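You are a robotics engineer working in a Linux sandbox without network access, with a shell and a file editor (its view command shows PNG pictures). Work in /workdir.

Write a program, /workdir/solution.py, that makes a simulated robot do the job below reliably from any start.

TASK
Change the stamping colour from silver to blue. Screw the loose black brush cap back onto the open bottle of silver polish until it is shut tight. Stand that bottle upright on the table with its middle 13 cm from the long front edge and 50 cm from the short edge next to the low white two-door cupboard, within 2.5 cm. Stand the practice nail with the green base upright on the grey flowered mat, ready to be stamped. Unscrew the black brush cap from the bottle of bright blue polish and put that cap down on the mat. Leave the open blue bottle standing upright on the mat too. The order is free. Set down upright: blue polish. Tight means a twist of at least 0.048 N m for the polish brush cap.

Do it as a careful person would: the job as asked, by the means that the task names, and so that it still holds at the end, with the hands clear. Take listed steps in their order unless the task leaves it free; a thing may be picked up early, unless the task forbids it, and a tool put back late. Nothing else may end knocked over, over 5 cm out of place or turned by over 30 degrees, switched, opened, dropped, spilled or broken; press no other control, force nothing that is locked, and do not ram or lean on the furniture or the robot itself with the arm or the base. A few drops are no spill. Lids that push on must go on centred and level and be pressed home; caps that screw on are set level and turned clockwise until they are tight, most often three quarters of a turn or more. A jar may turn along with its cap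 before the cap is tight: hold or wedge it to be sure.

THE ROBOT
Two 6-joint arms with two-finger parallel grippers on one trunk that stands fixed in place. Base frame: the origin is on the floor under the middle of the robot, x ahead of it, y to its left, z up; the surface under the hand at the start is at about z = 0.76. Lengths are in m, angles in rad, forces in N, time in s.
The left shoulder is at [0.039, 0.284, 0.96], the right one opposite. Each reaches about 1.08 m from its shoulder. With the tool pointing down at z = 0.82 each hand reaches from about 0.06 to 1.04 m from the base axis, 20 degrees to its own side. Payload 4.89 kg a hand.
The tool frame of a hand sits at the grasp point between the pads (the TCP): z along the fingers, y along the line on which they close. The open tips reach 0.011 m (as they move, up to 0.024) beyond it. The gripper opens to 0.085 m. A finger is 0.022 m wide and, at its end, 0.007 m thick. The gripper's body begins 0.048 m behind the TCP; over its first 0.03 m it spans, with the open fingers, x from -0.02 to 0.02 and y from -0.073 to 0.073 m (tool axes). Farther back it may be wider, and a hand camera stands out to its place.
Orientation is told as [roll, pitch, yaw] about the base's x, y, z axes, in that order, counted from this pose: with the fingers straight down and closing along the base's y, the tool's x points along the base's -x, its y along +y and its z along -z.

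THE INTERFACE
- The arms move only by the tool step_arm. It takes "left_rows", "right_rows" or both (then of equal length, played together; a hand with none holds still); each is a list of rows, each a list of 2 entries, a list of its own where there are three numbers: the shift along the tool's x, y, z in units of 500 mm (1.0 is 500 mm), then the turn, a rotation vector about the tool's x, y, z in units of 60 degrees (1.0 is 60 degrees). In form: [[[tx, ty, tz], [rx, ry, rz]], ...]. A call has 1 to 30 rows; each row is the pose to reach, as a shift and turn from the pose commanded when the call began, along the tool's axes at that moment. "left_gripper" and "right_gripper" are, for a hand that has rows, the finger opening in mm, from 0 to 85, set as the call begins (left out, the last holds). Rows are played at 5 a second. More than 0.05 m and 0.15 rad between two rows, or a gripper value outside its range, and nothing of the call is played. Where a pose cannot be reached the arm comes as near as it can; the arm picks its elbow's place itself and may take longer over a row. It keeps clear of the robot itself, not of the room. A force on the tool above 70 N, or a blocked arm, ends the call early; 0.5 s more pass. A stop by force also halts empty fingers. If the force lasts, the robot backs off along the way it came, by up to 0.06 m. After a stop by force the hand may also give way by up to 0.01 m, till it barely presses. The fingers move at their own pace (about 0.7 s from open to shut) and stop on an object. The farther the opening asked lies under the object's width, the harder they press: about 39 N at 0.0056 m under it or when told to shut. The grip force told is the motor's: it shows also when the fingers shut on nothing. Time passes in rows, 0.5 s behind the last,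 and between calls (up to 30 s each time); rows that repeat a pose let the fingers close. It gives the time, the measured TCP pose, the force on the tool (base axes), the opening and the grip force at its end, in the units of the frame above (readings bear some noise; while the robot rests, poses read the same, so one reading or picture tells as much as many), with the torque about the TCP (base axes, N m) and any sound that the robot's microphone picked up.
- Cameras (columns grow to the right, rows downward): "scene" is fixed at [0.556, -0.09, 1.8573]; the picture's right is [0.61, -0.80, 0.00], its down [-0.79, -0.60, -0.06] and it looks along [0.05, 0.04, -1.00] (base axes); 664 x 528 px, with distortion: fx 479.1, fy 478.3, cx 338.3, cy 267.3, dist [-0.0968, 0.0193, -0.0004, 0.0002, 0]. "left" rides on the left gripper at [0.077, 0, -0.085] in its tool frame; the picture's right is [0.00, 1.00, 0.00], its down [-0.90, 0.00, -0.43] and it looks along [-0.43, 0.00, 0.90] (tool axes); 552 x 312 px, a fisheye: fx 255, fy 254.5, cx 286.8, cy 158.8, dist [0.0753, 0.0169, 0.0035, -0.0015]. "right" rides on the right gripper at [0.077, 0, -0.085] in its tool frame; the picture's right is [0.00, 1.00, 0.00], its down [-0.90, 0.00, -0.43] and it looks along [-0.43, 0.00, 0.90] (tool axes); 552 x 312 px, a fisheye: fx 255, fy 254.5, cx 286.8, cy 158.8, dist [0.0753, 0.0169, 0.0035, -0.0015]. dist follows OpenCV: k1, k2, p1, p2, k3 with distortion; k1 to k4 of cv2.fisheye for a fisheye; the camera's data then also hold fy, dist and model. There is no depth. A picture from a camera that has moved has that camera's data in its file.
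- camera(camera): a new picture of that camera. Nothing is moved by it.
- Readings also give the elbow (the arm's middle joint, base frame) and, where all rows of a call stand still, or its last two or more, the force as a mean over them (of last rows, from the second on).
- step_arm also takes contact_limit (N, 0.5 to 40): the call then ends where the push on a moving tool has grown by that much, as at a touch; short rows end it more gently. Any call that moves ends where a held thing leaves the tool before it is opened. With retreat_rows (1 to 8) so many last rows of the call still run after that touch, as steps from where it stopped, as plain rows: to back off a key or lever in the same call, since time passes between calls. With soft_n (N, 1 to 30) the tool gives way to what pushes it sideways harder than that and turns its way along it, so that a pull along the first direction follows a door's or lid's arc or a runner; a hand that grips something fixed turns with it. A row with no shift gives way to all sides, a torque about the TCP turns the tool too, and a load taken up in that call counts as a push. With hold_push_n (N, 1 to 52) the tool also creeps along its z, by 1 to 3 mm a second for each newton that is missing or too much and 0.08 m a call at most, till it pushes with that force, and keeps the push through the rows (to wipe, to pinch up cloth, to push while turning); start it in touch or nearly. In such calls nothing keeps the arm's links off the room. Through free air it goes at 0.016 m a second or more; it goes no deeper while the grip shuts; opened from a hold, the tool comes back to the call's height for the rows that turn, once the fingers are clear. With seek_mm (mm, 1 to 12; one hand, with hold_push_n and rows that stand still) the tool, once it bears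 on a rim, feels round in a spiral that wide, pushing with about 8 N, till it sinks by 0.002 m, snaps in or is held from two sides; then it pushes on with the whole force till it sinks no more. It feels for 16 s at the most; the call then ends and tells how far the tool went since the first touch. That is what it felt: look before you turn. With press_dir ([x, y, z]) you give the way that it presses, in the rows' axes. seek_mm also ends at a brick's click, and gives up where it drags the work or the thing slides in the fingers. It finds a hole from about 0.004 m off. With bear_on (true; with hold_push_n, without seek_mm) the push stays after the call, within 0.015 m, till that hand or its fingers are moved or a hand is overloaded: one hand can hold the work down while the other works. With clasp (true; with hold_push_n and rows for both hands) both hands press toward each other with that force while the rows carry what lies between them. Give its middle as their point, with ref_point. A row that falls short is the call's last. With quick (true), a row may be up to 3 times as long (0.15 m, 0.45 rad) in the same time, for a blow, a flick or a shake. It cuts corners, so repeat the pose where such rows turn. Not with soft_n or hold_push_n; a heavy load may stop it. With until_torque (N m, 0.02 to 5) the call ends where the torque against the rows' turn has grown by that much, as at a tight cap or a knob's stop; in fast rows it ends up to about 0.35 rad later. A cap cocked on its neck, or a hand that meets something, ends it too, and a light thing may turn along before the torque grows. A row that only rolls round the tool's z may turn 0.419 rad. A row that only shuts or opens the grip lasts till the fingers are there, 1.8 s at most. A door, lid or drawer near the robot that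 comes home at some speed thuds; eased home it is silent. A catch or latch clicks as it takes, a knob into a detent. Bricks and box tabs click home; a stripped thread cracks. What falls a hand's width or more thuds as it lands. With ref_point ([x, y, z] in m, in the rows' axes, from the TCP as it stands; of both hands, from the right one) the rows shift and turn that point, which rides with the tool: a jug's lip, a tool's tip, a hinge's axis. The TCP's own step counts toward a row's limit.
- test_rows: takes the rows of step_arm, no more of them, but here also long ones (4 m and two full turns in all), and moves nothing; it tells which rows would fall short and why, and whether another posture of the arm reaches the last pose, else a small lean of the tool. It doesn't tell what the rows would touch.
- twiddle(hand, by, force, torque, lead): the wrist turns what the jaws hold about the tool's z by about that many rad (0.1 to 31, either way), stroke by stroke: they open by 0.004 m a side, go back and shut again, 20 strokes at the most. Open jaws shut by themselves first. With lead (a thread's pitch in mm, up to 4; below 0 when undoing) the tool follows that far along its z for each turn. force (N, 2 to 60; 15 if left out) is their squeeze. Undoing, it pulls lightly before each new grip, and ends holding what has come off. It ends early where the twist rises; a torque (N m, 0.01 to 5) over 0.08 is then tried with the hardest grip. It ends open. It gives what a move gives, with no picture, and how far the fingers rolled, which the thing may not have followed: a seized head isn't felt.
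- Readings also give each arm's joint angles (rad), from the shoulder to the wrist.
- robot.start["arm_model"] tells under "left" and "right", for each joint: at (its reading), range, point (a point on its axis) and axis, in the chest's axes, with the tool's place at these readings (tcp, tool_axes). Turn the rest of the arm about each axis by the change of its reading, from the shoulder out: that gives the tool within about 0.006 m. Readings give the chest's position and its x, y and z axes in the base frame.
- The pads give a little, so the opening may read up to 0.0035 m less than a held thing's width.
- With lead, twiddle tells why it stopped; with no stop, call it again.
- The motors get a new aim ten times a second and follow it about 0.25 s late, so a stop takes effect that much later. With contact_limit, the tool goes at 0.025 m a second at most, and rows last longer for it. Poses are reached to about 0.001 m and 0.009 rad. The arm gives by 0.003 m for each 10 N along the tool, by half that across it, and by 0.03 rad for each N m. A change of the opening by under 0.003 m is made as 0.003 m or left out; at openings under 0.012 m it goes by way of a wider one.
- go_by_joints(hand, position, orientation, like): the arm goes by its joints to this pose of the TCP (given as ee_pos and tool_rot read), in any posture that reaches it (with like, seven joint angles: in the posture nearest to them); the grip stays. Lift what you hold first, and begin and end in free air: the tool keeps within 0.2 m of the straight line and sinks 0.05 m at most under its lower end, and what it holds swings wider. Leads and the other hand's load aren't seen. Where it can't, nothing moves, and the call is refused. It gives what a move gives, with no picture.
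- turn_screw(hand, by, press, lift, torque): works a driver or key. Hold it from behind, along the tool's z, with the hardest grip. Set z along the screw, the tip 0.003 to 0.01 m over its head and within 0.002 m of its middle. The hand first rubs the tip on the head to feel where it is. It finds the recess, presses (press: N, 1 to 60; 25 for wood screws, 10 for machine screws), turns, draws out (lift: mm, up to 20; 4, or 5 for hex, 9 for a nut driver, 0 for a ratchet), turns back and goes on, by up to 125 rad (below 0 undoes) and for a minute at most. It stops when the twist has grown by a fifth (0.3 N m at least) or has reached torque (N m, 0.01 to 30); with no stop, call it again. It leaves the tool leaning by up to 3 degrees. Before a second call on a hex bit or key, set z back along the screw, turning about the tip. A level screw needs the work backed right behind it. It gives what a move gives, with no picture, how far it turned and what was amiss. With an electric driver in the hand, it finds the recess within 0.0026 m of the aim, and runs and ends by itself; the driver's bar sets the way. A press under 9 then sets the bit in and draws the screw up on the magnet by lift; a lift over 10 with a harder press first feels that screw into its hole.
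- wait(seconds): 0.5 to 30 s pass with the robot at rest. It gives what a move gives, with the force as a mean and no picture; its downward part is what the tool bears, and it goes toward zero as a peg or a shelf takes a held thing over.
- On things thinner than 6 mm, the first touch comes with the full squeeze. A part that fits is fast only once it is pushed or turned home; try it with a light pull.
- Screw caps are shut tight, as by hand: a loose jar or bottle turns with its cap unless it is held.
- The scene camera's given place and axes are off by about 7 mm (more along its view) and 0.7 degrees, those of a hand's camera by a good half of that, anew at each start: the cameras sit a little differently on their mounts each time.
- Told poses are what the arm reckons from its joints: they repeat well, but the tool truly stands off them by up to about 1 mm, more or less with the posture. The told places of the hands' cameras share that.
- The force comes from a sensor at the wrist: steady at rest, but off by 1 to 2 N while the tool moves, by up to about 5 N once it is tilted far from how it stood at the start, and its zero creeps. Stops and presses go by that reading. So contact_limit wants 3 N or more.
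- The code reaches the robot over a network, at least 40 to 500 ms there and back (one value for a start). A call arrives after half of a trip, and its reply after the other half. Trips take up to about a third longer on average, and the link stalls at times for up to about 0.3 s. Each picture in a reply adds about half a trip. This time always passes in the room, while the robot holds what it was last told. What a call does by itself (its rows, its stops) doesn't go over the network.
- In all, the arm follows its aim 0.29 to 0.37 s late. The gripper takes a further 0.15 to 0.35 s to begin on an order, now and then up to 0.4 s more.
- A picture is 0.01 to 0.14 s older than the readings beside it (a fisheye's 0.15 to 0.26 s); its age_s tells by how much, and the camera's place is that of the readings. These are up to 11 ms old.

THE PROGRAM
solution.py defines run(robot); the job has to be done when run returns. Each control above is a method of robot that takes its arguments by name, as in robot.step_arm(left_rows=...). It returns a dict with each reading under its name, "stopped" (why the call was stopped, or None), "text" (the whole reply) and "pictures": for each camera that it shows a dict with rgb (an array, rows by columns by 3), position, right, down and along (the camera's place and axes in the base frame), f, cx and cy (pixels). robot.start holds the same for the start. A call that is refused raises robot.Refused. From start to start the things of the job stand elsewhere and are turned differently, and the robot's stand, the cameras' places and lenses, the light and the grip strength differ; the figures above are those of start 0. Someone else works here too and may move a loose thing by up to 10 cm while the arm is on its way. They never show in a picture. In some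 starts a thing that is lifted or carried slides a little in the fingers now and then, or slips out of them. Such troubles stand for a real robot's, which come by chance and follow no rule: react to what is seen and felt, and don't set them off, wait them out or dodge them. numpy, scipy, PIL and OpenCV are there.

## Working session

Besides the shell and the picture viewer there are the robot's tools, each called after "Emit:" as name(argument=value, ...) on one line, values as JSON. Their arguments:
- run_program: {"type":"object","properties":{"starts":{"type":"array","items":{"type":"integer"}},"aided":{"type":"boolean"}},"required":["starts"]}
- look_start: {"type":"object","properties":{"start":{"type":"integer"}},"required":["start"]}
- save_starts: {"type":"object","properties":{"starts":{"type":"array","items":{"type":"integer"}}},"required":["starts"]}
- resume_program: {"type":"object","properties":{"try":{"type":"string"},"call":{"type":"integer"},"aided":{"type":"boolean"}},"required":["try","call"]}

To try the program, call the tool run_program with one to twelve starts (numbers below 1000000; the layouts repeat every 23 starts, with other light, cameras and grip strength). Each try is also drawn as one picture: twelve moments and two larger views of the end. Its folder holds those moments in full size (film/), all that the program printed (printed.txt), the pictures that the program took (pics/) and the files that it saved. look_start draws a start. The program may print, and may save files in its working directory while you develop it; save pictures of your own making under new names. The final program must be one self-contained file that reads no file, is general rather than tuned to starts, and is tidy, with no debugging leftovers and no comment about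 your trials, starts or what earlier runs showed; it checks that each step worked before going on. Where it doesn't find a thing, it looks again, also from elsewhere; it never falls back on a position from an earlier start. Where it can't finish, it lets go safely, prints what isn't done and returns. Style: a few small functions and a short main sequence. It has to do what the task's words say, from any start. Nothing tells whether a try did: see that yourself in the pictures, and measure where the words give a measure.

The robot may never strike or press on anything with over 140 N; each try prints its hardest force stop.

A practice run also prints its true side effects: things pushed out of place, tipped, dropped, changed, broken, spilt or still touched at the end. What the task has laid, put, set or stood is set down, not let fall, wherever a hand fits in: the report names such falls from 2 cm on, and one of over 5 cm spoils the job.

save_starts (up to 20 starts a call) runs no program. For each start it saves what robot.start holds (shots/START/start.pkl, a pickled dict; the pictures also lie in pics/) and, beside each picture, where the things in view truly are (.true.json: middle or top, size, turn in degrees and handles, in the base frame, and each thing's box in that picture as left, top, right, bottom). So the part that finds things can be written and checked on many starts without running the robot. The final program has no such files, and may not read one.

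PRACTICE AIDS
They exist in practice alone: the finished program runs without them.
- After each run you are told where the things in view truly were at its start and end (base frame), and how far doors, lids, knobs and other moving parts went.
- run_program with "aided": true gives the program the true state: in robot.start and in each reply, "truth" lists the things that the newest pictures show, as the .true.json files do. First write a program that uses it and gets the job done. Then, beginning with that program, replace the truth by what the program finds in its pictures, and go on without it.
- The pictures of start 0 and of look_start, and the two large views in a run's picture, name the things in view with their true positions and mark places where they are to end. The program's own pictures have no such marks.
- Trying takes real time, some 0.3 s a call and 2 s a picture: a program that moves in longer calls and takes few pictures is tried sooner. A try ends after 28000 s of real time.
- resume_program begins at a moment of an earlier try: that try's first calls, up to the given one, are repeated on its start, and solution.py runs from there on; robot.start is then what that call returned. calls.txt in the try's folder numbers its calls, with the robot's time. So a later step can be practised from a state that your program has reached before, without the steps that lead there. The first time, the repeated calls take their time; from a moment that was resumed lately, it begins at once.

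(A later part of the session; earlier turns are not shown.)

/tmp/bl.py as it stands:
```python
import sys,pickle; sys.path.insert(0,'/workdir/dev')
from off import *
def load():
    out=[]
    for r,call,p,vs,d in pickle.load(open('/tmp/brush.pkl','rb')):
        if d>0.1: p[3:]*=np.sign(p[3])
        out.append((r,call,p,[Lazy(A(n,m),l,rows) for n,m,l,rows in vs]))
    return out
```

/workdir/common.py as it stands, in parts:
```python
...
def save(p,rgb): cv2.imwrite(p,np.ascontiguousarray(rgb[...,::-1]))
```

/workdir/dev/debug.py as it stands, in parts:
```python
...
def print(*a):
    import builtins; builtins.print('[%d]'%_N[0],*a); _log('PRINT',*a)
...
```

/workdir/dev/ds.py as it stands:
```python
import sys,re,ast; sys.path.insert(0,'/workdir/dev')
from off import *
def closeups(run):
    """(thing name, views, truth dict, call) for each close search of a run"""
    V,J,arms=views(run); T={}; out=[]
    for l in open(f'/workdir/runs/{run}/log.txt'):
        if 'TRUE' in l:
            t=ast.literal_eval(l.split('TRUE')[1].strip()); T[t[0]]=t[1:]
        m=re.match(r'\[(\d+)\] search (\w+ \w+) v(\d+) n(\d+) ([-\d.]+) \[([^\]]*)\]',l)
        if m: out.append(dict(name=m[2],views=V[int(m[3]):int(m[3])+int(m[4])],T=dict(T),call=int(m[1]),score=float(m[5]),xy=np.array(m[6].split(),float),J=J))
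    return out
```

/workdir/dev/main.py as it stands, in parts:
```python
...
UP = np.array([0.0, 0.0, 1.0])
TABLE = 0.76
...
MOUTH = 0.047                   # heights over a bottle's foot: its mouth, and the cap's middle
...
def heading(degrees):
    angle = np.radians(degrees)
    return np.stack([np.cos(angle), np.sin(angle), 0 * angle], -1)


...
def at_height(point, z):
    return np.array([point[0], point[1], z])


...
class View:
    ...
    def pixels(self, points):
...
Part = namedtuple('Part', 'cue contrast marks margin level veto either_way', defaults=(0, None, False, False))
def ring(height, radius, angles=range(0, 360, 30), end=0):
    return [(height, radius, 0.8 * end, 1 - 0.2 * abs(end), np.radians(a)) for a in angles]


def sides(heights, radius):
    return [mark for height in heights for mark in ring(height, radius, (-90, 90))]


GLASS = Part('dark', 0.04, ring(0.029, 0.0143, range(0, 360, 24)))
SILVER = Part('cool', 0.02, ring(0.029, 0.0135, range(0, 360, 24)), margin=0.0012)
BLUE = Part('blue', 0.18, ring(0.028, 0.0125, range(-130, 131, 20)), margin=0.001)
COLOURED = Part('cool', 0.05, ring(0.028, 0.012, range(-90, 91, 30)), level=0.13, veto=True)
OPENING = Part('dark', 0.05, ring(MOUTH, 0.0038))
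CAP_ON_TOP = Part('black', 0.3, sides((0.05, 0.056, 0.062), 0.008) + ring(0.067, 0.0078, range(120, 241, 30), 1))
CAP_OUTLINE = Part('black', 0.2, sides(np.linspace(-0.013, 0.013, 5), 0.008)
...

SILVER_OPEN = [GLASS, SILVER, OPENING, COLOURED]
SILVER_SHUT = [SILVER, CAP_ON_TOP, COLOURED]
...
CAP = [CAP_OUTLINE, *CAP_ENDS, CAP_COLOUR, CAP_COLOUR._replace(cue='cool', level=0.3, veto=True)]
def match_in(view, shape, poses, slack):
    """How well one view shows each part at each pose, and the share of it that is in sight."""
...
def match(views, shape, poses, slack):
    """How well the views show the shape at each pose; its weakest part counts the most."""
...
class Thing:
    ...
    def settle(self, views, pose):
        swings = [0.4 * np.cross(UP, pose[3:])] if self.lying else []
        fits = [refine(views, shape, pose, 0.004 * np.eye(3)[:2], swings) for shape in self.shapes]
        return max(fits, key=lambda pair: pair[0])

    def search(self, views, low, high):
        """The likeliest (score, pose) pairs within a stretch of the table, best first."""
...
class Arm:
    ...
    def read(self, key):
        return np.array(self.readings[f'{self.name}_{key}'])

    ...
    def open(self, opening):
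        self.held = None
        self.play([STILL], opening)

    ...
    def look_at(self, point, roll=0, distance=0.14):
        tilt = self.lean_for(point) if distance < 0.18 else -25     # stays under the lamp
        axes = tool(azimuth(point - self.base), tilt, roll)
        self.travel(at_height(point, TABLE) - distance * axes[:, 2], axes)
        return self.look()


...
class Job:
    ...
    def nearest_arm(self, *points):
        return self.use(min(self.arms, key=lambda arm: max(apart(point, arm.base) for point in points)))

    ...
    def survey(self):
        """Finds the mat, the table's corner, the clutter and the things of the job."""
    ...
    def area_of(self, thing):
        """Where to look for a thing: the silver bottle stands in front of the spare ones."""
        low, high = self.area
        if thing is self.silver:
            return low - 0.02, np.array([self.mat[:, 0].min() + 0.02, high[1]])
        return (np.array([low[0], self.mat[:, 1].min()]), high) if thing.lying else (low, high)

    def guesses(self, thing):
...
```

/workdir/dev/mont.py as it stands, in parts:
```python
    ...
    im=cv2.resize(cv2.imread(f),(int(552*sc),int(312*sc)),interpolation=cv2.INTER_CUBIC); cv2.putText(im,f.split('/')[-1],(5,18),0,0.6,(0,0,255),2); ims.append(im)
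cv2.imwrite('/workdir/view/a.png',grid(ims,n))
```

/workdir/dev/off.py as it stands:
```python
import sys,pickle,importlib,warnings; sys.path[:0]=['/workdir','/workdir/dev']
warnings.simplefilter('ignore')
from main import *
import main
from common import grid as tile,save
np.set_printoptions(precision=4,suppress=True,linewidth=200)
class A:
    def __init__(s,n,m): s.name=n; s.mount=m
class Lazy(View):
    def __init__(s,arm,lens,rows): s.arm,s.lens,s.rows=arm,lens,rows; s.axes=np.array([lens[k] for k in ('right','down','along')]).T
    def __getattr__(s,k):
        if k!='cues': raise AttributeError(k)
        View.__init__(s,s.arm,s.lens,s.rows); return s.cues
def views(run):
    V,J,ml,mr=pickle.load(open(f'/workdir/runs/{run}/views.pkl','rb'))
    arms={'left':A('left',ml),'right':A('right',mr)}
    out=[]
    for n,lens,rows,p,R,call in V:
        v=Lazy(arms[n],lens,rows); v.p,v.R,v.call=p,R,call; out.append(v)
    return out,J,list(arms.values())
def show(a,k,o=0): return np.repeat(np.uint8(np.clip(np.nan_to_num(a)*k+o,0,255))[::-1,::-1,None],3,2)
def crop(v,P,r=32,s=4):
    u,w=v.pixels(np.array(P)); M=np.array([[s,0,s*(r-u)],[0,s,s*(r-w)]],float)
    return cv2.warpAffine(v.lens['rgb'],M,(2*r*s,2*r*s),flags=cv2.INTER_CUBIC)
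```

```bash
cd /workdir && cat > /tmp/f.py <<'E'
import sys,pickle,time; sys.path.insert(0,'/workdir/dev')
from off import *
C=pickle.load(open('/tmp/sc.pkl','rb'))
E=lambda m,c=0.04,cue='dark',mg=0: Part(cue,c,m,margin=mg,either_way=True)
OP=Part('dark',.05,ring(MOUTH,.0035))
far=ring(.028,.0143,range(90,271,15)); rim=ring(.047,.006,range(90,271,45))
shapes={'OP':[OP,COLOURED],
 'A':[OP,E(far,0.02),COLOURED],
 'B':[OP,E(far+rim+sides((.04,),.006)+sides((.008,.016),.0143),0.02),COLOURED],
 'C':[OP,E(far+rim,0.02,mg=0.0005),COLOURED]}
kindsel=sys.argv[1]
last=None; R={k:[] for k in shapes}
for kind,r,a,c,xy,T in C:
    if kind!=kindsel: continue
    if r!=last: V,J,_=views(r); last=r; n=0
    n+=1
    if kind=='close' and T is not None and n>1 and 'start19' not in r: continue
    if kind=='wide' and (n>2 or not r.startswith(('018','021'))): continue
    vs=V[a:a+c]; line=''
    if kind=='wide': lo,hi=J['area'][0]-0.02,np.array([J['mat'][:,0].min()+0.06,J['area'][1][1]])
    else: q=xy if T is None else T; lo,hi=q-0.03,q+0.03
    for k,sh in shapes.items():
        if kind=='wide' and k in 'A': continue
        f=Thing('s',[sh],None).search(vs,lo,hi)
        t=[s for s,p in f if T is not None and np.hypot(*(p[:2]-T))<0.006]; o=[s for s,p in f if T is None or np.hypot(*(p[:2]-T))>=0.006]
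        t=max(t) if t else np.nan; o=max(o); R[k].append((t,o)); line+='  %s %5.2f %5.2f'%(k,t,o)
    print('%-14s%4d'%(r,a),line,flush=True)
E
(timeout 570 python /tmp/f.py close > /tmp/f_close.txt &  timeout 570 python /tmp/f.py wide > /tmp/f_wide.txt; wait); cat /tmp/f_close.txt /tmp/f_wide.txt
```

```text
018_start0      17   OP  0.77  0.19  A  0.67  0.06  B  0.56  0.06  C  0.56  0.11
018_start2      17   OP  0.80  0.32  A  0.66  0.01  B  0.57 -0.01  C  0.59 -0.00
018_start3      17   OP   nan  0.43  A   nan  0.20  B   nan  0.13  C   nan  0.17
018_start3      20   OP   nan  0.56  A   nan  0.24  B   nan  0.11  C   nan  0.23
018_start5      17   OP  0.77  0.24  A  0.62  0.05  B  0.60  0.02  C  0.60  0.07
018_start7      17   OP   nan  0.38  A   nan  0.13  B   nan  0.07  C   nan  0.09
018_start7      20   OP   nan  0.45  A   nan  0.08  B   nan  0.05  C   nan  0.08
018_start7      23   OP   nan  0.48  A   nan  0.21  B   nan  0.17  C   nan  0.20
019_start10     17   OP  0.78  0.20  A  0.60  0.04  B  0.49  0.06  C  0.54  0.05
019_start11     17   OP  0.83  0.17  A  0.61  0.06  B  0.50  0.02  C  0.50  0.04
019_start12     17   OP  0.80  0.18  A  0.65  0.03  B  0.56  0.02  C  0.56  0.05
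019_start13     17   OP  0.80  0.20  A  0.65  0.03  B  0.53  0.02  C  0.56  0.06
019_start14     17   OP  0.78  0.16  A  0.66  0.03  B  0.57  0.01  C  0.59  0.01
019_start15     17   OP  0.61  0.35  A  0.60 -0.01  B  0.49 -0.00  C  0.53 -0.02
019_start8      17   OP  0.77  0.26  A  0.61  0.08  B  0.48  0.05  C  0.52  0.06
019_start9      17   OP  0.69  0.25  A  0.58  0.02  B  0.45 -0.00  C  0.50  0.01
021_start16     17   OP  0.79  0.28  A  0.62  0.08  B  0.50  0.02  C  0.50  0.06
021_start17     17   OP  0.76  0.18  A  0.64  0.05  B  0.47  0.04  C  0.57  0.07
021_start18     17   OP  0.76  0.42  A  0.63  0.07  B  0.52  0.02  C  0.54  0.07
021_start19     17   OP   nan  0.44  A   nan  0.10  B   nan  0.08  C   nan  0.14
021_start19     20   OP   nan  0.58  A   nan  0.00  B   nan  0.06  C   nan  0.05
021_start19     23   OP   nan  0.58  A   nan  0.12  B   nan  0.07  C   nan  0.12
021_start19     38   OP   nan  0.14  A   nan  0.04  B   nan -0.01  C   nan  0.04
021_start19     41   OP   nan  0.08  A   nan  0.07  B   nan  0.05  C   nan  0.04
021_start19     44   OP  0.65  0.41  A  0.51  0.07  B  0.44  0.05  C  0.47  0.08
021_start19     47   OP   nan  0.51  A   nan  0.16  B   nan  0.11  C   nan  0.15
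021_start19     50   OP   nan  0.56  A   nan  0.01  B   nan  0.01  C   nan  0.06
021_start19     65   OP   nan  0.64  A   nan  0.18  B   nan  0.22  C   nan  0.19
021_start19     68   OP  0.73  0.39  A  0.58  0.12  B  0.51  0.05  C  0.53  0.06
021_start19     71   OP   nan  0.39  A   nan  0.05  B   nan  0.03  C   nan  0.04
021_start19     74   OP   nan  0.51  A   nan  0.13  B   nan  0.07  C   nan  0.09
021_start19     77   OP   nan  0.46  A   nan  0.04  B   nan  0.02  C   nan  0.06
021_start19     92   OP  0.60  0.42  A  0.51  0.16  B  0.44  0.08  C  0.47  0.13
021_start19     95   OP   nan  0.35  A   nan  0.04  B   nan  0.00  C   nan  0.04
021_start19     98   OP   nan  0.42  A   nan  0.09  B   nan  0.02  C   nan  0.03
021_start19    101   OP   nan  0.50  A   nan  0.22  B   nan  0.14  C   nan  0.20
021_start19    104   OP   nan  0.41  A   nan  0.17  B   nan  0.14  C   nan  0.17
021_start19    119   OP   nan  0.31  A   nan  0.10  B   nan  0.09  C   nan  0.12
021_start19    122   OP  0.74  0.41  A  0.56  0.10  B  0.49  0.02  C  0.53  0.04
021_start19    125   OP   nan  0.49  A   nan  0.17  B   nan  0.10  C   nan  0.13
021_start20     17   OP  0.81  0.28  A  0.66  0.05  B  0.50  0.06  C  0.54  0.09
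021_start21     17   OP  0.75  0.37  A  0.61  0.02  B  0.49  0.05  C  0.52  0.06
021_start22     17   OP  0.79  0.27  A  0.67  0.04  B  0.54 -0.00  C  0.54  0.03
018_start0       0   OP  0.72  0.56  B  0.43  0.09  C  0.46  0.08
018_start2       0   OP  0.88  0.53  B  0.38  0.21  C  0.42  0.16
018_start3       0   OP  0.84  0.59  B  0.46  0.13  C  0.48  0.16
018_start5       0   OP  0.78  0.63  B  0.46  0.14  C  0.49  0.14
018_start7       0   OP  0.75  0.65  B  0.41  0.11  C  0.42  0.12
021_start16      0   OP  0.87  0.54  B  0.42  0.15  C  0.46  0.14
021_start17      0   OP  0.88  0.56  B  0.35  0.29  C  0.38  0.13
021_start18      0   OP  0.89  0.62  B  0.37  0.14  C  0.45  0.19
021_start19      0   OP  0.80  0.56  B  0.31  0.17  C  0.34  0.10
021_start19     26   OP  0.81  0.56  B  0.38  0.12  C  0.36  0.15
021_start20      0   OP  0.84  0.61  B  0.48  0.13  C  0.51  0.13
021_start21      0   OP  0.88  0.61  B  0.44  0.08  C  0.42  0.09
021_start22      0   OP  0.89  0.57  B  0.49  0.19  C  0.51  0.13
```

```bash
cd /workdir && cat > /tmp/g.py <<'E'
import sys,pickle,re,os; sys.path.insert(0,'/workdir/dev')
from off import *
E=lambda m,c=0.04,cue='dark',mg=0: Part(cue,c,m,margin=mg,either_way=True)
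OP=Part('dark',.05,ring(MOUTH,.0035))
far=ring(.028,.0143,range(90,271,15))
sh={'old':SILVER_OPEN,'A':[OP,E(far,0.02),COLOURED],'D':[OP,E(far+sides((.012,.02),.0143),0.02),COLOURED]}
for r in sorted(os.listdir('/workdir/runs')):
    if not re.match('0(18|19|21)_',r) or not os.path.exists(f'/workdir/runs/{r}/views.pkl'): continue
    V,J,_=views(r); line=''
    for l in open(f'/workdir/runs/{r}/log.txt'):
        m=re.match(r'\[(\d+)\] +refine \(v(\d+)\) GLASS\+SILVER -> \(([-\d.]+) \[([^\]]*)\]',l)
        if not m: continue
        v=V[int(m[2])]; p=np.array(m[4].split(),float); line+=' | '+('top ' if v.R[2,2]<-.9 else 'side')
        for k,s in sh.items():
            t=Thing('s',[s],None)
            line+=' %s %.2f/%.2f'%(k,t.settle([v],p)[0],max(t.settle([v],p+np.r_[d*heading(a),0,0,0])[0] for d in (.012,.02,.04) for a in (0,90,180,270)))
    print(r,line,flush=True)
E
sed -i "s/if kind=='wide' and k in 'A': continue/if kind=='wide' and k not in 'AD': continue/; s/ 'C':\[OP/ 'D':[OP,E(far+sides((.012,.02),.0143),0.02),COLOURED],'C':[OP/; s/if kind=='wide' and (n>2 or not r.startswith(('018','021'))): continue/if kind=='wide' and n>2: continue/; s/min()+0.06,J/max(),J/" /tmp/f.py
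(timeout 570 python /tmp/g.py > /tmp/g.txt &  timeout 570 python /tmp/f.py wide > /tmp/f_wide.txt; wait); cat /tmp/g.txt /tmp/f_wide.txt
```

```text
018_start0 
018_start2 
018_start3 
018_start5 
018_start7 
018_start8 
019_start10  | top  old 0.67/0.17 A 0.65/0.39 D 0.61/0.31 | side old 0.54/0.26 A 0.61/0.34 D 0.63/0.31
019_start11  | top  old 0.64/0.20 A 0.63/0.35 D 0.59/0.22 | side old 0.47/0.22 A 0.57/0.31 D 0.56/0.24
019_start12  | top  old 0.65/0.30 A 0.67/0.46 D 0.67/0.45 | top  old 0.62/0.16 A 0.61/0.37 D 0.59/0.35
019_start13  | top  old 0.63/0.19 A 0.59/0.26 D 0.63/0.23 | side old 0.57/0.18 A 0.46/0.33 D 0.48/0.09
019_start14  | top  old 0.68/0.16 A 0.63/0.35 D 0.64/0.28 | side old 0.51/0.34 A 0.61/0.25 D 0.64/0.25
019_start15  | top  old 0.70/0.30 A 0.70/0.32 D 0.59/0.33 | side old 0.54/0.24 A 0.59/0.42 D 0.60/0.34 | top  old 0.64/0.22 A 0.55/0.28 D 0.51/0.24 | side old 0.55/0.18 A 0.61/0.34 D 0.59/0.30
019_start8  | top  old 0.66/0.18 A 0.58/0.34 D 0.55/0.31 | side old 0.50/0.23 A 0.59/0.46 D 0.64/0.46
019_start9  | top  old 0.68/0.26 A 0.58/0.35 D 0.53/0.38 | side old 0.54/0.33 A 0.52/0.32 D 0.51/0.27
021_start16  | top  old 0.64/0.13 A 0.60/0.27 D 0.58/0.28 | side old 0.33/0.35 A 0.51/0.23 D 0.56/0.28
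021_start17  | top  old 0.66/0.16 A 0.60/0.33 D 0.57/0.31 | side old 0.54/0.19 A 0.51/0.40 D 0.52/0.35
021_start18  | top  old 0.69/0.17 A 0.65/0.28 D 0.58/0.27 | side old 0.52/0.31 A 0.56/0.40 D 0.56/0.40
021_start19 
021_start20  | top  old 0.69/0.23 A 0.61/0.46 D 0.57/0.48 | side old 0.50/0.39 A 0.59/0.42 D 0.62/0.37
021_start21  | top  old 0.69/0.19 A 0.61/0.42 D 0.62/0.23 | side old 0.54/0.37 A 0.59/0.35 D 0.60/0.21
021_start22  | top  old 0.47/0.23 A 0.64/0.35 D 0.61/0.33 | side old 0.59/0.24 A 0.62/0.13 D 0.58/0.10
018_start0       0   A  0.46  0.29  D  0.48  0.27
018_start2       0   A  0.34  0.31  D  0.34  0.32
018_start3       0   A  0.46  0.21  D  0.45  0.26
018_start5       0   A  0.48  0.32  D  0.48  0.35
018_start7       0   A  0.43  0.21  D  0.42  0.28
019_start10      0   A  0.26  0.23  D  0.28  0.21
019_start11      0   A  0.51  0.29  D  0.50  0.28
019_start12      0   A  0.46  0.25  D  0.46  0.27
019_start13      0   A  0.48  0.27  D  0.41  0.30
019_start14      0   A  0.46  0.25  D  0.47  0.28
019_start15      0   A  0.45  0.29  D  0.42  0.29
019_start8       0   A  0.37  0.26  D  0.37  0.25
019_start9       0   A  0.49  0.31  D  0.49  0.29
021_start16      0   A  0.45  0.27  D  0.41  0.31
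021_start17      0   A  0.35  0.24  D  0.33  0.23
021_start18      0   A  0.43  0.26  D  0.38  0.30
021_start19      0   A  0.31  0.30  D  0.30  0.31
021_start19     26   A  0.30  0.41  D  0.29  0.41
021_start20      0   A  0.48  0.24  D  0.46  0.24
021_start21      0   A  0.43  0.30  D  0.39  0.30
021_start22      0   A  0.49  0.27  D  0.50  0.29
```

```bash
cd /workdir && cat > /tmp/g.py <<'E'
import sys,pickle,re,os; sys.path.insert(0,'/workdir/dev')
from off import *
E=lambda m,c=0.04,cue='dark',mg=0: Part(cue,c,m,margin=mg,either_way=True)
OP=Part('dark',.05,ring(MOUTH,.0035))
far=ring(.028,.0143,range(90,271,15)); rim=ring(.047,.006,range(90,271,45))
sh={'C':[OP,E(far+rim,0.02,mg=0.0005),COLOURED],'F':[OP,E(far,0.02),E(ring(.047,.006,range(0,360,30)),0.02),COLOURED]}
for r in sorted(os.listdir('/workdir/runs')):
    if not re.match('0(19|21)_',r) or not os.path.exists(f'/workdir/runs/{r}/views.pkl'): continue
    V,J,_=views(r); line=''
    for l in open(f'/workdir/runs/{r}/log.txt'):
        m=re.match(r'\[(\d+)\] +refine \(v(\d+)\) GLASS\+SILVER -> \(([-\d.]+) \[([^\]]*)\]',l)
        if not m: continue
        v=V[int(m[2])]; p=np.array(m[4].split(),float); line+=' | '+('top ' if v.R[2,2]<-.9 else 'side')
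        for k,s in sh.items():
            t=Thing('s',[s],None)
            line+=' %s %.2f/%.2f/%.2f'%(k,t.settle([v],p)[0],*[max(t.settle([v],p+np.r_[d*heading(a),0,0,0])[0] for d in ds for a in (0,90,180,270)) for ds in ((.012,.02),(.04,.06))])
    print(r,line[:130],flush=True)
E
sed -i "s/k not in 'AD'/k not in 'CF'/; s/ 'D':\[OP,E(far+sides((.012,.02),.0143),0.02),COLOURED\]/ 'F':[OP,E(far,0.02),E(ring(.047,.006,range(0,360,30)),0.02),COLOURED]/" /tmp/f.py
sed -i "s/line+='  %s %5.2f %5.2f'%(k,t,o)/line+='  %s %5.2f %5.2f %s'%(k,t,o,[(p[:2]-J['mat'].mean(0)).round(2) for s,p in f if s==o][0])/" /tmp/f.py
(timeout 570 python /tmp/g.py > /tmp/g.txt &  timeout 570 python /tmp/f.py wide > /tmp/f_wide.txt; wait); cat /tmp/g.txt /tmp/f_wide.txt; cat runs/0{19,21}_*/log.txt | grep -A3 ">> take \|>> hold" | grep -o "refine (v[0-9]*) [A-Za-z_+]* -> ([0-9.-]*" | awk '{gsub(/\(/,"",$5); if(!($3 in m)||$5<m[$3])m[$3]=$5; n[$3]++} END{for(k in m)print k,n[k],m[k]}'
```

```text
019_start10  | top  C 0.59/0.34/0.09 F 0.38/0.21/0.09 | side C 0.62/0.31/0.03 F 0.54/0.23/0.02
019_start11  | top  C 0.51/0.33/0.08 F 0.50/0.16/0.03 | side C 0.62/0.36/0.03 F 0.51/0.24/0.00
019_start12  | top  C 0.53/0.33/0.07 F 0.51/0.25/0.13 | top  C 0.57/0.35/0.09 F 0.48/0.25/0.02
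019_start13  | top  C 0.52/0.29/0.09 F 0.53/0.20/0.05 | side C 0.52/0.26/0.00 F 0.44/0.21/0.00
019_start14  | top  C 0.55/0.30/0.07 F 0.52/0.12/0.03 | side C 0.62/0.21/0.15 F 0.58/0.13/0.10
019_start15  | top  C 0.67/0.32/0.09 F 0.56/0.22/0.06 | side C 0.63/0.34/0.17 F 0.55/0.23/0.02 | top  C 0.52/0.35/0.06 F 0.43/0.24/0.04 | side
019_start8  | top  C 0.55/0.36/0.11 F 0.43/0.24/0.08 | side C 0.62/0.41/0.06 F 0.52/0.19/0.02
019_start9  | top  C 0.56/0.31/0.09 F 0.41/0.20/0.08 | side C 0.57/0.18/0.11 F 0.51/0.12/0.07
021_start16  | top  C 0.58/0.34/0.28 F 0.40/0.17/0.20 | side C 0.50/0.21/0.10 F 0.51/0.18/0.07
021_start17  | top  C 0.61/0.31/0.24 F 0.48/0.21/0.16 | side C 0.55/0.30/0.19 F 0.47/0.10/0.14
021_start18  | top  C 0.60/0.31/0.16 F 0.51/0.14/0.05 | side C 0.61/0.31/0.03 F 0.48/0.28/0.06
021_start19 
021_start20  | top  C 0.56/0.41/0.13 F 0.52/0.15/0.08 | side C 0.63/0.34/0.13 F 0.56/0.04/0.05
021_start21  | top  C 0.58/0.34/0.17 F 0.56/0.16/0.08 | side C 0.62/0.15/0.00 F 0.53/0.03/0.00
021_start22  | top  C 0.55/0.33/0.16 F 0.54/0.21/0.13 | side C 0.65/0.19/0.01 F 0.58/0.09/0.05
018_start0       0   F  0.43  0.17 [-0.04 -0.38]  C  0.46  0.26 [-0.04 -0.38]
018_start2       0   F  0.33  0.26 [-0.02 -0.25]  C  0.42  0.32 [-0.02 -0.25]
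018_start3       0   F  0.43  0.19 [ 0.13 -0.36]  C  0.48  0.26 [-0.02 -0.26]
018_start5       0   F  0.41  0.25 [-0.02 -0.25]  C  0.49  0.32 [-0.02 -0.26]
018_start7       0   F  0.35  0.22 [ 0.12 -0.35]  C  0.42  0.28 [-0.02 -0.26]
019_start10      0   F  0.23  0.13 [0.07 0.17]  C  0.30  0.22 [0.07 0.17]
019_start11      0   F  0.46  0.18 [-0.02 -0.26]  C  0.52  0.27 [-0.02 -0.26]
019_start12      0   F  0.42  0.21 [-0.02 -0.26]  C  0.45  0.28 [-0.03 -0.26]
019_start13      0   F  0.41  0.21 [-0.02 -0.26]  C  0.47  0.29 [-0.02 -0.26]
019_start14      0   F  0.41  0.23 [ 0.14 -0.38]  C  0.48  0.28 [-0.02 -0.26]
019_start15      0   F  0.40  0.25 [-0.02 -0.26]  C  0.49  0.32 [-0.02 -0.26]
019_start8       0   F  0.32  0.22 [-0.07 -0.33]  C  0.39  0.29 [-0.07 -0.33]
019_start9       0   F  0.46  0.24 [-0.03 -0.25]  C  0.52  0.30 [-0.03 -0.25]
021_start16      0   F  0.41  0.20 [-0.02 -0.26]  C  0.46  0.29 [-0.02 -0.26]
021_start17      0   F  0.33  0.19 [ 0.06 -0.27]  C  0.38  0.27 [-0.03 -0.25]
021_start18      0   F  0.37  0.19 [-0.02 -0.26]  C  0.45  0.29 [-0.02 -0.26]
021_start19      0   F  0.28  0.25 [-0.02 -0.26]  C  0.34  0.32 [-0.02 -0.26]
021_start19     26   F  0.28  0.32 [-0.03 -0.26]  C  0.36  0.42 [-0.03 -0.26]
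021_start20      0   F  0.45  0.17 [ 0.06 -0.26]  C  0.51  0.24 [ 0.06 -0.26]
021_start21      0   F  0.35  0.24 [-0.02 -0.26]  C  0.42  0.30 [-0.02 -0.26]
021_start22      0   F  0.45  0.21 [-0.02 -0.26]  C  0.51  0.28 [-0.02 -0.26]
SILVER+CAP_ON_TOP 15 0.171
p 16 0.595
BLUE+CAP_ON_TOP 30 0.391
CAP_OUTLINE+p 22 0.581
GLASS+SILVER 30 0.332
BLUE+OPENING 15 0.573
```

```bash
cd /workdir && for r in runs/0{19,21}_*; do grep -A4 ">> take \|>> hold" $r/log.txt | grep "SILVER+CAP_ON_TOP\|BLUE+CAP_ON_TOP" | awk -v r=$r '{printf "%s %s %s  ", $3,substr($4,1,4),$6} END{print r}'; done; cat > /tmp/h.py <<'E'
import sys,pickle,re,os; sys.path.insert(0,'/workdir/dev')
from off import *
ims=[]
for r in sorted(os.listdir('/workdir/runs')):
    if not re.match('0(19|21)_',r) or not os.path.exists(f'/workdir/runs/{r}/views.pkl'): continue
    V,J,_=views(r)
    for l in open(f'/workdir/runs/{r}/log.txt'):
        m=re.match(r'\[(\d+)\] +refine \(v(\d+)\) SILVER\+CAP_ON_TOP -> \(([-\d.]+) \[([^\]]*)\]',l)
        if not m: continue
        v=V[int(m[2])]; p=np.array(m[4].split(),float)
        x=match_in(v,SILVER_SHUT,p[None],0.0003)[:,:,0]
        im=crop(v,p[:3]+[0,0,.035],50,2); cv2.putText(im,'%s %.2f %.2f %.2f'%(m[3],*x[0]),(2,14),0,0.45,(255,0,0),1); ims.append(im)
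save('/workdir/view/a.png',tile(ims[:18],6))
E
timeout 200 python /tmp/h.py
```

```text
(v48) SILV (0.379  (v55) BLUE (0.405  (v59) BLUE (0.608  runs/019_start10
(v40) SILV (0.365  (v47) BLUE (0.393  (v51) BLUE (0.649  runs/019_start11
(v75) BLUE (0.461  (v79) BLUE (0.650  runs/019_start12
(v50) SILV (0.392  (v54) SILV (0.370  (v61) BLUE (0.395  (v65) BLUE (0.621  runs/019_start13
(v40) SILV (0.382  (v47) BLUE (0.452  (v51) BLUE (0.659  runs/019_start14
(v37) SILV (0.171  (v45) SILV (0.126  (v55) SILV (0.399  (v62) BLUE (0.412  (v66) BLUE (0.617  runs/019_start15
(v44) SILV (0.394  (v51) BLUE (0.402  (v55) BLUE (0.617  runs/019_start8
(v48) SILV (0.279  (v55) BLUE (0.396  (v59) BLUE (0.628  runs/019_start9
(v47) SILV (0.408  (v54) BLUE (0.391  (v58) BLUE (0.612  runs/021_start16
(v40) SILV (0.399  (v47) BLUE (0.524  (v51) BLUE (0.635  runs/021_start17
(v38) SILV (0.331  (v45) BLUE (0.416  (v49) BLUE (0.638  runs/021_start18
(v350) BLUE (0.400  (v354) BLUE (0.638  runs/021_start19
(v40) SILV (0.362  (v47) BLUE (0.416  (v51) BLUE (0.612  runs/021_start20
(v44) SILV (0.392  (v51) BLUE (0.435  (v55) BLUE (0.645  runs/021_start21
(v42) SILV (0.364  (v49) BLUE (0.398  (v53) BLUE (0.633  runs/021_start22
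```

View /workdir/view/a.png

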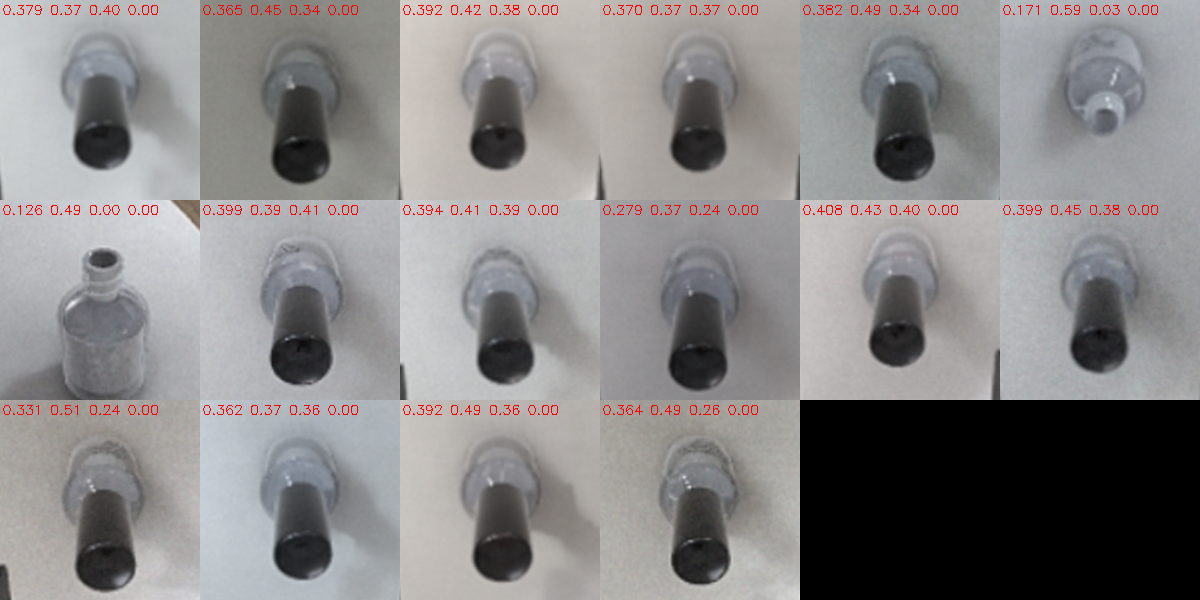

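```bash
cd /workdir && python - <<'E'
p='dev/main.py'; s=open(p).read()
def rep(a,b):
    global s
    assert s.count(a)==1,(s.count(a),a)
    s=s.replace(a,b)
rep("""GLASS = Part('dark', 0.04, ring(0.029, 0.0143, range(0, 360, 24)))
""","""GLASS = Part('dark', 0.02, ring(0.028, 0.0143, range(90, 271, 15)) + ring(MOUTH, 0.006, range(90, 271, 45)),
             margin=0.0005, either_way=True)
""")
rep("""OPENING = Part('dark', 0.05, ring(MOUTH, 0.0038))
""","""OPENING = Part('dark', 0.05, ring(MOUTH, 0.0035))
BLACK_NECK = Part('dark', 0.2, ring(MOUTH, 0.006), level=1.0, veto=True)
""")
rep("SILVER_OPEN = [GLASS, SILVER, OPENING, COLOURED]","SILVER_OPEN = [GLASS, OPENING, COLOURED, BLACK_NECK]")
rep('''        """Where to look for a thing: the silver bottle stands in front of the spare ones."""
        low, high = self.area
        if thing is self.silver:
''','''        """Where to look for a thing; the shut silver bottle is told from the spare ones by standing nearer."""
        low, high = self.area
        if SILVER_SHUT in thing.shapes:
''')
rep("""        return (np.array([low[0], self.mat[:, 1].min()]), high) if thing.lying else (low, high)
""","""        return (np.array([low[0], self.mat[:, 1].min()]), high) if thing.lying else (low - 0.02, high)
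""")
open(p,'w').write(s)
E
grep -n "area" dev/main.py
cat > dev/spare.py <<'E'

def _run(robot):
    warnings.simplefilter('ignore', RuntimeWarning)
    job=Job(robot); job.survey(); M=job.mat.mean(0)
    for d in [(-0.023,-0.26),(-0.083,-0.315),(-0.013,-0.32),(-0.078,-0.38),(0.06,-0.27),(0.07,0.17),(-0.115,0.115),(-0.108,0.17),(-0.048,0.175),(0,0.02)]:
        g=at_height(M+d,TABLE); arm=job.nearest_arm(g)
        views=[arm.look_at(g,roll) for roll in (-70,0,70)]
        print(d,' '.join('%s %.2f'%(n,Thing('x',[globals()[n]],None).search(views,g-0.03,g+0.03)[0][0]) for n in ('SILVER_OPEN','SILVER_SHUT','BLUE_OPEN','BLUE_SHUT','NAIL')),'CAP %.2f'%job.cap.search(views,g-0.03,g+0.03)[0][0])
E
cat dev/main.py dev/debug.py dev/spare.py > solution.py
```

```text
203:            box, area = cv2.boxPoints(cv2.minAreaRect(patch)), cv2.contourArea(patch)
204:            if 0.08 < area * 0.003 ** 2 < 0.16 and area > 0.9 * cv2.contourArea(box):
567:        self.area = np.array([self.corner[0] + 0.02, middle[1] - 0.42]), middle[:2] + [0.16, 0.45]
569:            found = thing.search(self.views, *self.area_of(thing))
575:        self.grid = plane(*self.area, TABLE, 0.002)
584:    def area_of(self, thing):
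586:        low, high = self.area
594:        low, high = self.area_of(thing)
```

Emit:
run_program(starts=[19,4], aided=true)

```text
start 19: the program ran to its end; ended at 209 s after 102 calls; force stops 0; side effects: none; picture: runs/022_start19/film.png
truly, at the start (base frame, m): silver stamping polish middle [0.782, -0.199, 0.783], turned -119.0 degrees; table front strip top [0.655, -0.05, 0.76], turned -90.0 degrees; practice nail on the green stand middle [0.949, 0.192, 0.777], turned -44.0 degrees; flowered work mat middle [0.948, -0.05, 0.761], turned -90.0 degrees; blue stamping polish middle [0.7, -0.2, 0.783], turned -90.0 degrees; polish brush cap middle [0.7, -0.2, 0.798], turned -90.0 degrees; sticky roll middle [0.74, 0.399, 0.783], turned to -0.0 degrees (shut 0.0, open 360.0); polish brush cap middle [0.865, -0.365, 0.798], turned -101.0 degrees; practice nail on the pink stand middle [0.85, 0.205, 0.777], turned -86.0 degrees; practice nail on the white stand middle [0.84, 0.12, 0.778], turned -95.0 degrees; lint roller middle [0.74, 0.451, 0.783], turned -90.0 degrees; polish brush cap middle [0.87, -0.43, 0.798], turned -59.0 degrees; practice nail on the yellow stand middle [0.855, 0.265, 0.777], turned -68.0 degrees; practice nail on the grey stand middle [0.833, 0.065, 0.778], turned -78.0 degrees; white stamping polish middle [0.865, -0.365, 0.783], turned -101.0 degrees
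truly, at the end (base frame, m): silver stamping polish middle [0.782, -0.199, 0.783], turned -119.0 degrees; table front strip top [0.655, -0.05, 0.76], turned -90.0 degrees; practice nail on the green stand middle [0.949, 0.192, 0.777], turned -44.0 degrees; flowered work mat middle [0.948, -0.05, 0.761], turned -90.0 degrees; polish brush cap middle [0.941, -0.064, 0.77], turned 32.0 degrees; penguin stamping plate middle [0.939, -0.038, 0.762], turned 127.0 degrees; scraper card middle [0.949, -0.139, 0.762], turned -93.0 degrees; practice nail on the grey stand middle [0.833, 0.065, 0.778], turned -78.0 degrees; jelly stamper head middle [0.97, 0.115, 0.813], slid to -0.0 (shut 0.0, open 0.004); paper towel middle [1.002, -0.154, 0.762], its own corners [[0.94, -0.11, 0.762], [0.981, -0.228, 0.762], [1.065, -0.198, 0.762], [1.024, -0.08, 0.762]], 100% lying open; jelly stamper middle [0.97, 0.115, 0.784], turned -90.0 degrees; practice nail on the black stand middle [0.9, 0.125, 0.778], turned -104.0 degrees; practice nail on the white stand middle [0.84, 0.12, 0.778], turned -95.0 degrees; polish brush cap middle [0.925, -0.31, 0.798], turned -87.0 degrees; black stamping polish middle [0.925, -0.31, 0.783], turned -87.0 degrees; practice nail on the pink stand middle [0.85, 0.205, 0.777], turned -86.0 degrees
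truly, parts that move: sticky roll turns from 0 (shut) to 360 (open) degrees: -0 at the start, -0 to -0 on the way, -0 at the end; jelly stamper head slides from 0 (shut) to 4 (open) mm: -0 at the start, -0 to -0 on the way, -0 at the end; dispenser lid turns from 0 (shut) to 125 (open) degrees: 0 at the start, 0 to 0 on the way, 0 at the end; dryer fan turns from 0 (shut) to 360 (open) degrees: 0 at the start, 0 to 0 on the way, 0 at the end
[46] (-0.023, -0.26) SILVER_OPEN 0.04 SILVER_SHUT 0.36 BLUE_OPEN 0.19 BLUE_SHUT 0.27 NAIL 0.06 CAP 0.36
[52] (-0.083, -0.315) SILVER_OPEN 0.04 SILVER_SHUT 0.39 BLUE_OPEN 0.12 BLUE_SHUT 0.21 NAIL 0.04 CAP -0.44
[58] (-0.013, -0.32) SILVER_OPEN 0.13 SILVER_SHUT 0.09 BLUE_OPEN 0.07 BLUE_SHUT 0.03 NAIL 0.05 CAP -1.18
[64] (-0.078, -0.38) SILVER_OPEN 0.14 SILVER_SHUT 0.08 BLUE_OPEN 0.09 BLUE_SHUT 0.03 NAIL 0.05 CAP -0.89
[70] (0.06, -0.27) SILVER_OPEN 0.10 SILVER_SHUT 0.08 BLUE_OPEN 0.12 BLUE_SHUT 0.07 NAIL 0.07 CAP -1.10
[77] (0.07, 0.17) SILVER_OPEN 0.06 SILVER_SHUT 0.04 BLUE_OPEN 0.11 BLUE_SHUT 0.03 NAIL 0.05 CAP 0.22
[83] (-0.115, 0.115) SILVER_OPEN 0.10 SILVER_SHUT 0.09 BLUE_OPEN 0.12 BLUE_SHUT 0.05 NAIL 0.06 CAP 0.31
[89] (-0.108, 0.17) SILVER_OPEN 0.27 SILVER_SHUT 0.17 BLUE_OPEN 0.14 BLUE_SHUT 0.06 NAIL 0.13 CAP 0.48
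[95] (-0.048, 0.175) SILVER_OPEN 0.14 SILVER_SHUT 0.09 BLUE_OPEN 0.28 BLUE_SHUT 0.14 NAIL 0.11 CAP 0.42
[102] (0, 0.02) SILVER_OPEN 0.07 SILVER_SHUT 0.02 BLUE_OPEN 0.15 BLUE_SHUT 0.03 NAIL 0.17 CAP 0.42

start 4: the program ran to its end; ended at 214 s after 101 calls; force stops 0; side effects: none; picture: runs/022_start4/film.png
truly, at the start (base frame, m): silver stamping polish middle [0.461, 0.043, 0.783], turned 171.0 degrees; table front strip top [0.555, -0.1, 0.76], turned -90.0 degrees; practice nail on the green stand middle [0.87, 0.148, 0.777], turned 130.0 degrees; flowered work mat middle [0.848, -0.1, 0.761], turned -90.0 degrees; blue stamping polish middle [0.6, -0.25, 0.783], turned -90.0 degrees; polish brush cap middle [0.6, -0.25, 0.798], turned -90.0 degrees; polish brush cap middle [0.765, -0.415, 0.798], turned -101.0 degrees; polish brush cap middle [0.825, -0.36, 0.798], turned -87.0 degrees; polish brush cap middle [0.77, -0.48, 0.798], turned -59.0 degrees; white stamping polish middle [0.765, -0.415, 0.783], turned -101.0 degrees; sticky roll middle [0.64, 0.349, 0.783], turned to -0.0 degrees (shut 0.0, open 360.0); polish brush cap middle [0.835, -0.42, 0.798], turned -73.0 degrees; practice nail on the pink stand middle [0.75, 0.155, 0.777], turned -86.0 degrees; practice nail on the white stand middle [0.74, 0.07, 0.778], turned -95.0 degrees; black stamping polish middle [0.825, -0.36, 0.783], turned -87.0 degrees; practice nail on the yellow stand middle [0.755, 0.215, 0.777], turned -68.0 degrees
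truly, at the end (base frame, m): silver stamping polish middle [0.461, 0.043, 0.783], turned 171.0 degrees; table front strip top [0.555, -0.1, 0.76], turned -90.0 degrees; practice nail on the green stand middle [0.87, 0.148, 0.777], turned 130.0 degrees; flowered work mat middle [0.848, -0.1, 0.761], turned -90.0 degrees; blue stamping polish middle [0.6, -0.25, 0.783], turned -90.0 degrees; polish brush cap middle [0.841, -0.115, 0.77], turned 32.0 degrees; penguin stamping plate middle [0.839, -0.088, 0.762], turned 126.0 degrees; jelly stamper head middle [0.87, 0.065, 0.813], slid to -0.0 (shut 0.0, open 0.004); scraper card middle [0.849, -0.189, 0.762], turned -93.0 degrees; jelly stamper middle [0.87, 0.065, 0.784], turned -90.0 degrees; paper towel middle [0.902, -0.204, 0.762], its own corners [[0.84, -0.16, 0.762], [0.881, -0.278, 0.762], [0.965, -0.249, 0.762], [0.924, -0.131, 0.762]], 100% lying open; practice nail on the grey stand middle [0.733, 0.015, 0.778], turned -78.0 degrees; practice nail on the black stand middle [0.8, 0.075, 0.778], turned -104.0 degrees; practice nail on the white stand middle [0.74, 0.07, 0.778], turned -95.0 degrees; lint roller middle [0.64, 0.4, 0.783], turned -90.0 degrees; sticky roll middle [0.64, 0.349, 0.783], turned to -0.0 degrees (shut 0.0, open 360.0)
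truly, parts that move: sticky roll turns from 0 (shut) to 360 (open) degrees: -0 at the start, -0 to -0 on the way, -0 at the end; jelly stamper head slides from 0 (shut) to 4 (open) mm: -0 at the start, -0 to -0 on the way, -0 at the end; dispenser lid turns from 0 (shut) to 125 (open) degrees: 0 at the start, 0 to 0 on the way, 0 at the end; dryer fan turns from 0 (shut) to 360 (open) degrees: 0 at the start, 0 to 0 on the way, 0 at the end; dryer power key slides from 0 (shut) to 2 (open) mm: -0 at the start, -0 to -0 on the way, -0 at the end
[45] (-0.023, -0.26) SILVER_OPEN 0.05 SILVER_SHUT 0.53 BLUE_OPEN 0.19 BLUE_SHUT 0.26 NAIL 0.04 CAP 0.34
[51] (-0.083, -0.315) SILVER_OPEN 0.09 SILVER_SHUT 0.40 BLUE_OPEN 0.14 BLUE_SHUT 0.23 NAIL 0.03 CAP -0.42
[57] (-0.013, -0.32) SILVER_OPEN 0.11 SILVER_SHUT 0.09 BLUE_OPEN 0.08 BLUE_SHUT 0.03 NAIL 0.06 CAP -1.15
[63] (-0.078, -0.38) SILVER_OPEN 0.12 SILVER_SHUT 0.07 BLUE_OPEN 0.08 BLUE_SHUT 0.03 NAIL 0.04 CAP -0.99
[69] (0.06, -0.27) SILVER_OPEN 0.10 SILVER_SHUT 0.04 BLUE_OPEN 0.06 BLUE_SHUT 0.02 NAIL 0.07 CAP -0.96
[76] (0.07, 0.17) SILVER_OPEN 0.11 SILVER_SHUT 0.08 BLUE_OPEN 0.10 BLUE_SHUT 0.03 NAIL 0.03 CAP 0.24
[82] (-0.115, 0.115) SILVER_OPEN 0.12 SILVER_SHUT 0.12 BLUE_OPEN 0.13 BLUE_SHUT 0.07 NAIL 0.05 CAP 0.35
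[88] (-0.108, 0.17) SILVER_OPEN 0.24 SILVER_SHUT 0.13 BLUE_OPEN 0.14 BLUE_SHUT 0.07 NAIL 0.13 CAP 0.48
[94] (-0.048, 0.175) SILVER_OPEN 0.17 SILVER_SHUT 0.11 BLUE_OPEN 0.36 BLUE_SHUT 0.17 NAIL 0.13 CAP 0.37
[101] (0, 0.02) SILVER_OPEN 0.04 SILVER_SHUT 0.05 BLUE_OPEN 0.16 BLUE_SHUT 0.03 NAIL 0.21 CAP 0.29
```

```bash
cd /workdir && cat > /tmp/k.py <<'E'
import sys,re; sys.path.insert(0,'/tmp')
from bl import *
from ds import closeups
N=[]
for r in ('022_start19','022_start4'):
    for c in closeups(r):
        if c['name']=='loose cap' and len(c['views'])==3 and c['score']>0.2: N.append((r,c['views'],c['xy']))
V,J,_=views('019_start12'); N.append(('w',V[34:37],np.array([1.01,-0.15])))
ims=[]; out=[]
for r,vs,xy in N:
    s,p=Thing('c',[CAP],None,True).search(vs,xy-0.009,xy+0.009)[0]
    out.append((r,p,[(v.arm.name,v.arm.mount,v.lens,v.rows) for v in vs]))
    if s<0.33: continue
    print(r,'%.2f'%s,p,[round(float(match(vs,[q._replace(veto=False)],p[None],0.0003)[0]),2) for q in CAP])
    a=p[3:]; b=np.cross(UP,a)
    s_,t=np.meshgrid(np.arange(-.04,.04,.0004),np.arange(-.02,.02,.0004))
    P=p[:3]+s_[...,None]*a+t[...,None]*b
    row=[cv2.remap(v.lens['rgb'],*v.pixels(P),cv2.INTER_CUBIC) for v in vs]
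    for im in row: cv2.rectangle(im,(60,30),(140,70),(255,0,0),1)
    ims.append(np.hstack(row))
pickle.dump(out,open('/tmp/capneg.pkl','wb'))
save('/workdir/view/a.png',tile(ims,2))
E
timeout 300 python /tmp/k.py
```

```text
022_start19 0.36 [ 0.9339 -0.3088  0.7695  0.9744  0.225   0.    ] [0.26, 0.74, 0.56, 0.29, -1.96]
022_start19 0.48 [ 0.8227  0.1424  0.7695 -0.8252  0.5649  0.    ] [0.36, 0.76, 0.81, 0.5, -1.79]
022_start19 0.42 [ 0.8939  0.1384  0.7695 -0.1718  0.9851  0.    ] [0.21, 0.78, 0.8, 0.68, -1.71]
022_start19 0.61 [ 0.9285 -0.0703  0.7695  0.8938  0.4484  0.    ] [0.5, 0.82, 0.78, 0.77, -1.89]
022_start4 0.34 [ 0.8321 -0.3592  0.7695  0.9873  0.159   0.    ] [0.24, 0.75, 0.49, 0.31, -1.95]
022_start4 0.35 [0.7212 0.0302 0.7695 0.9913 0.1318 0.    ] [0.26, 0.81, 0.41, 0.28, -1.84]
022_start4 0.48 [ 0.7212  0.091   0.7695 -0.8227  0.5685  0.    ] [0.34, 0.74, 0.81, 0.58, -1.8]
022_start4 0.37 [0.7827 0.0929 0.7695 0.3118 0.9501 0.    ] [0.16, 0.74, 0.81, 0.64, -1.82]
022_start4 0.51 [ 0.8275 -0.1223  0.7695  0.9609  0.2769  0.    ] [0.41, 0.81, 0.77, 0.42, -1.96]
w 0.53 [ 1.01   -0.1528  0.7695  0.9983 -0.0584  0.    ] [0.43, 0.81, 0.78, 0.53, -1.87]
```

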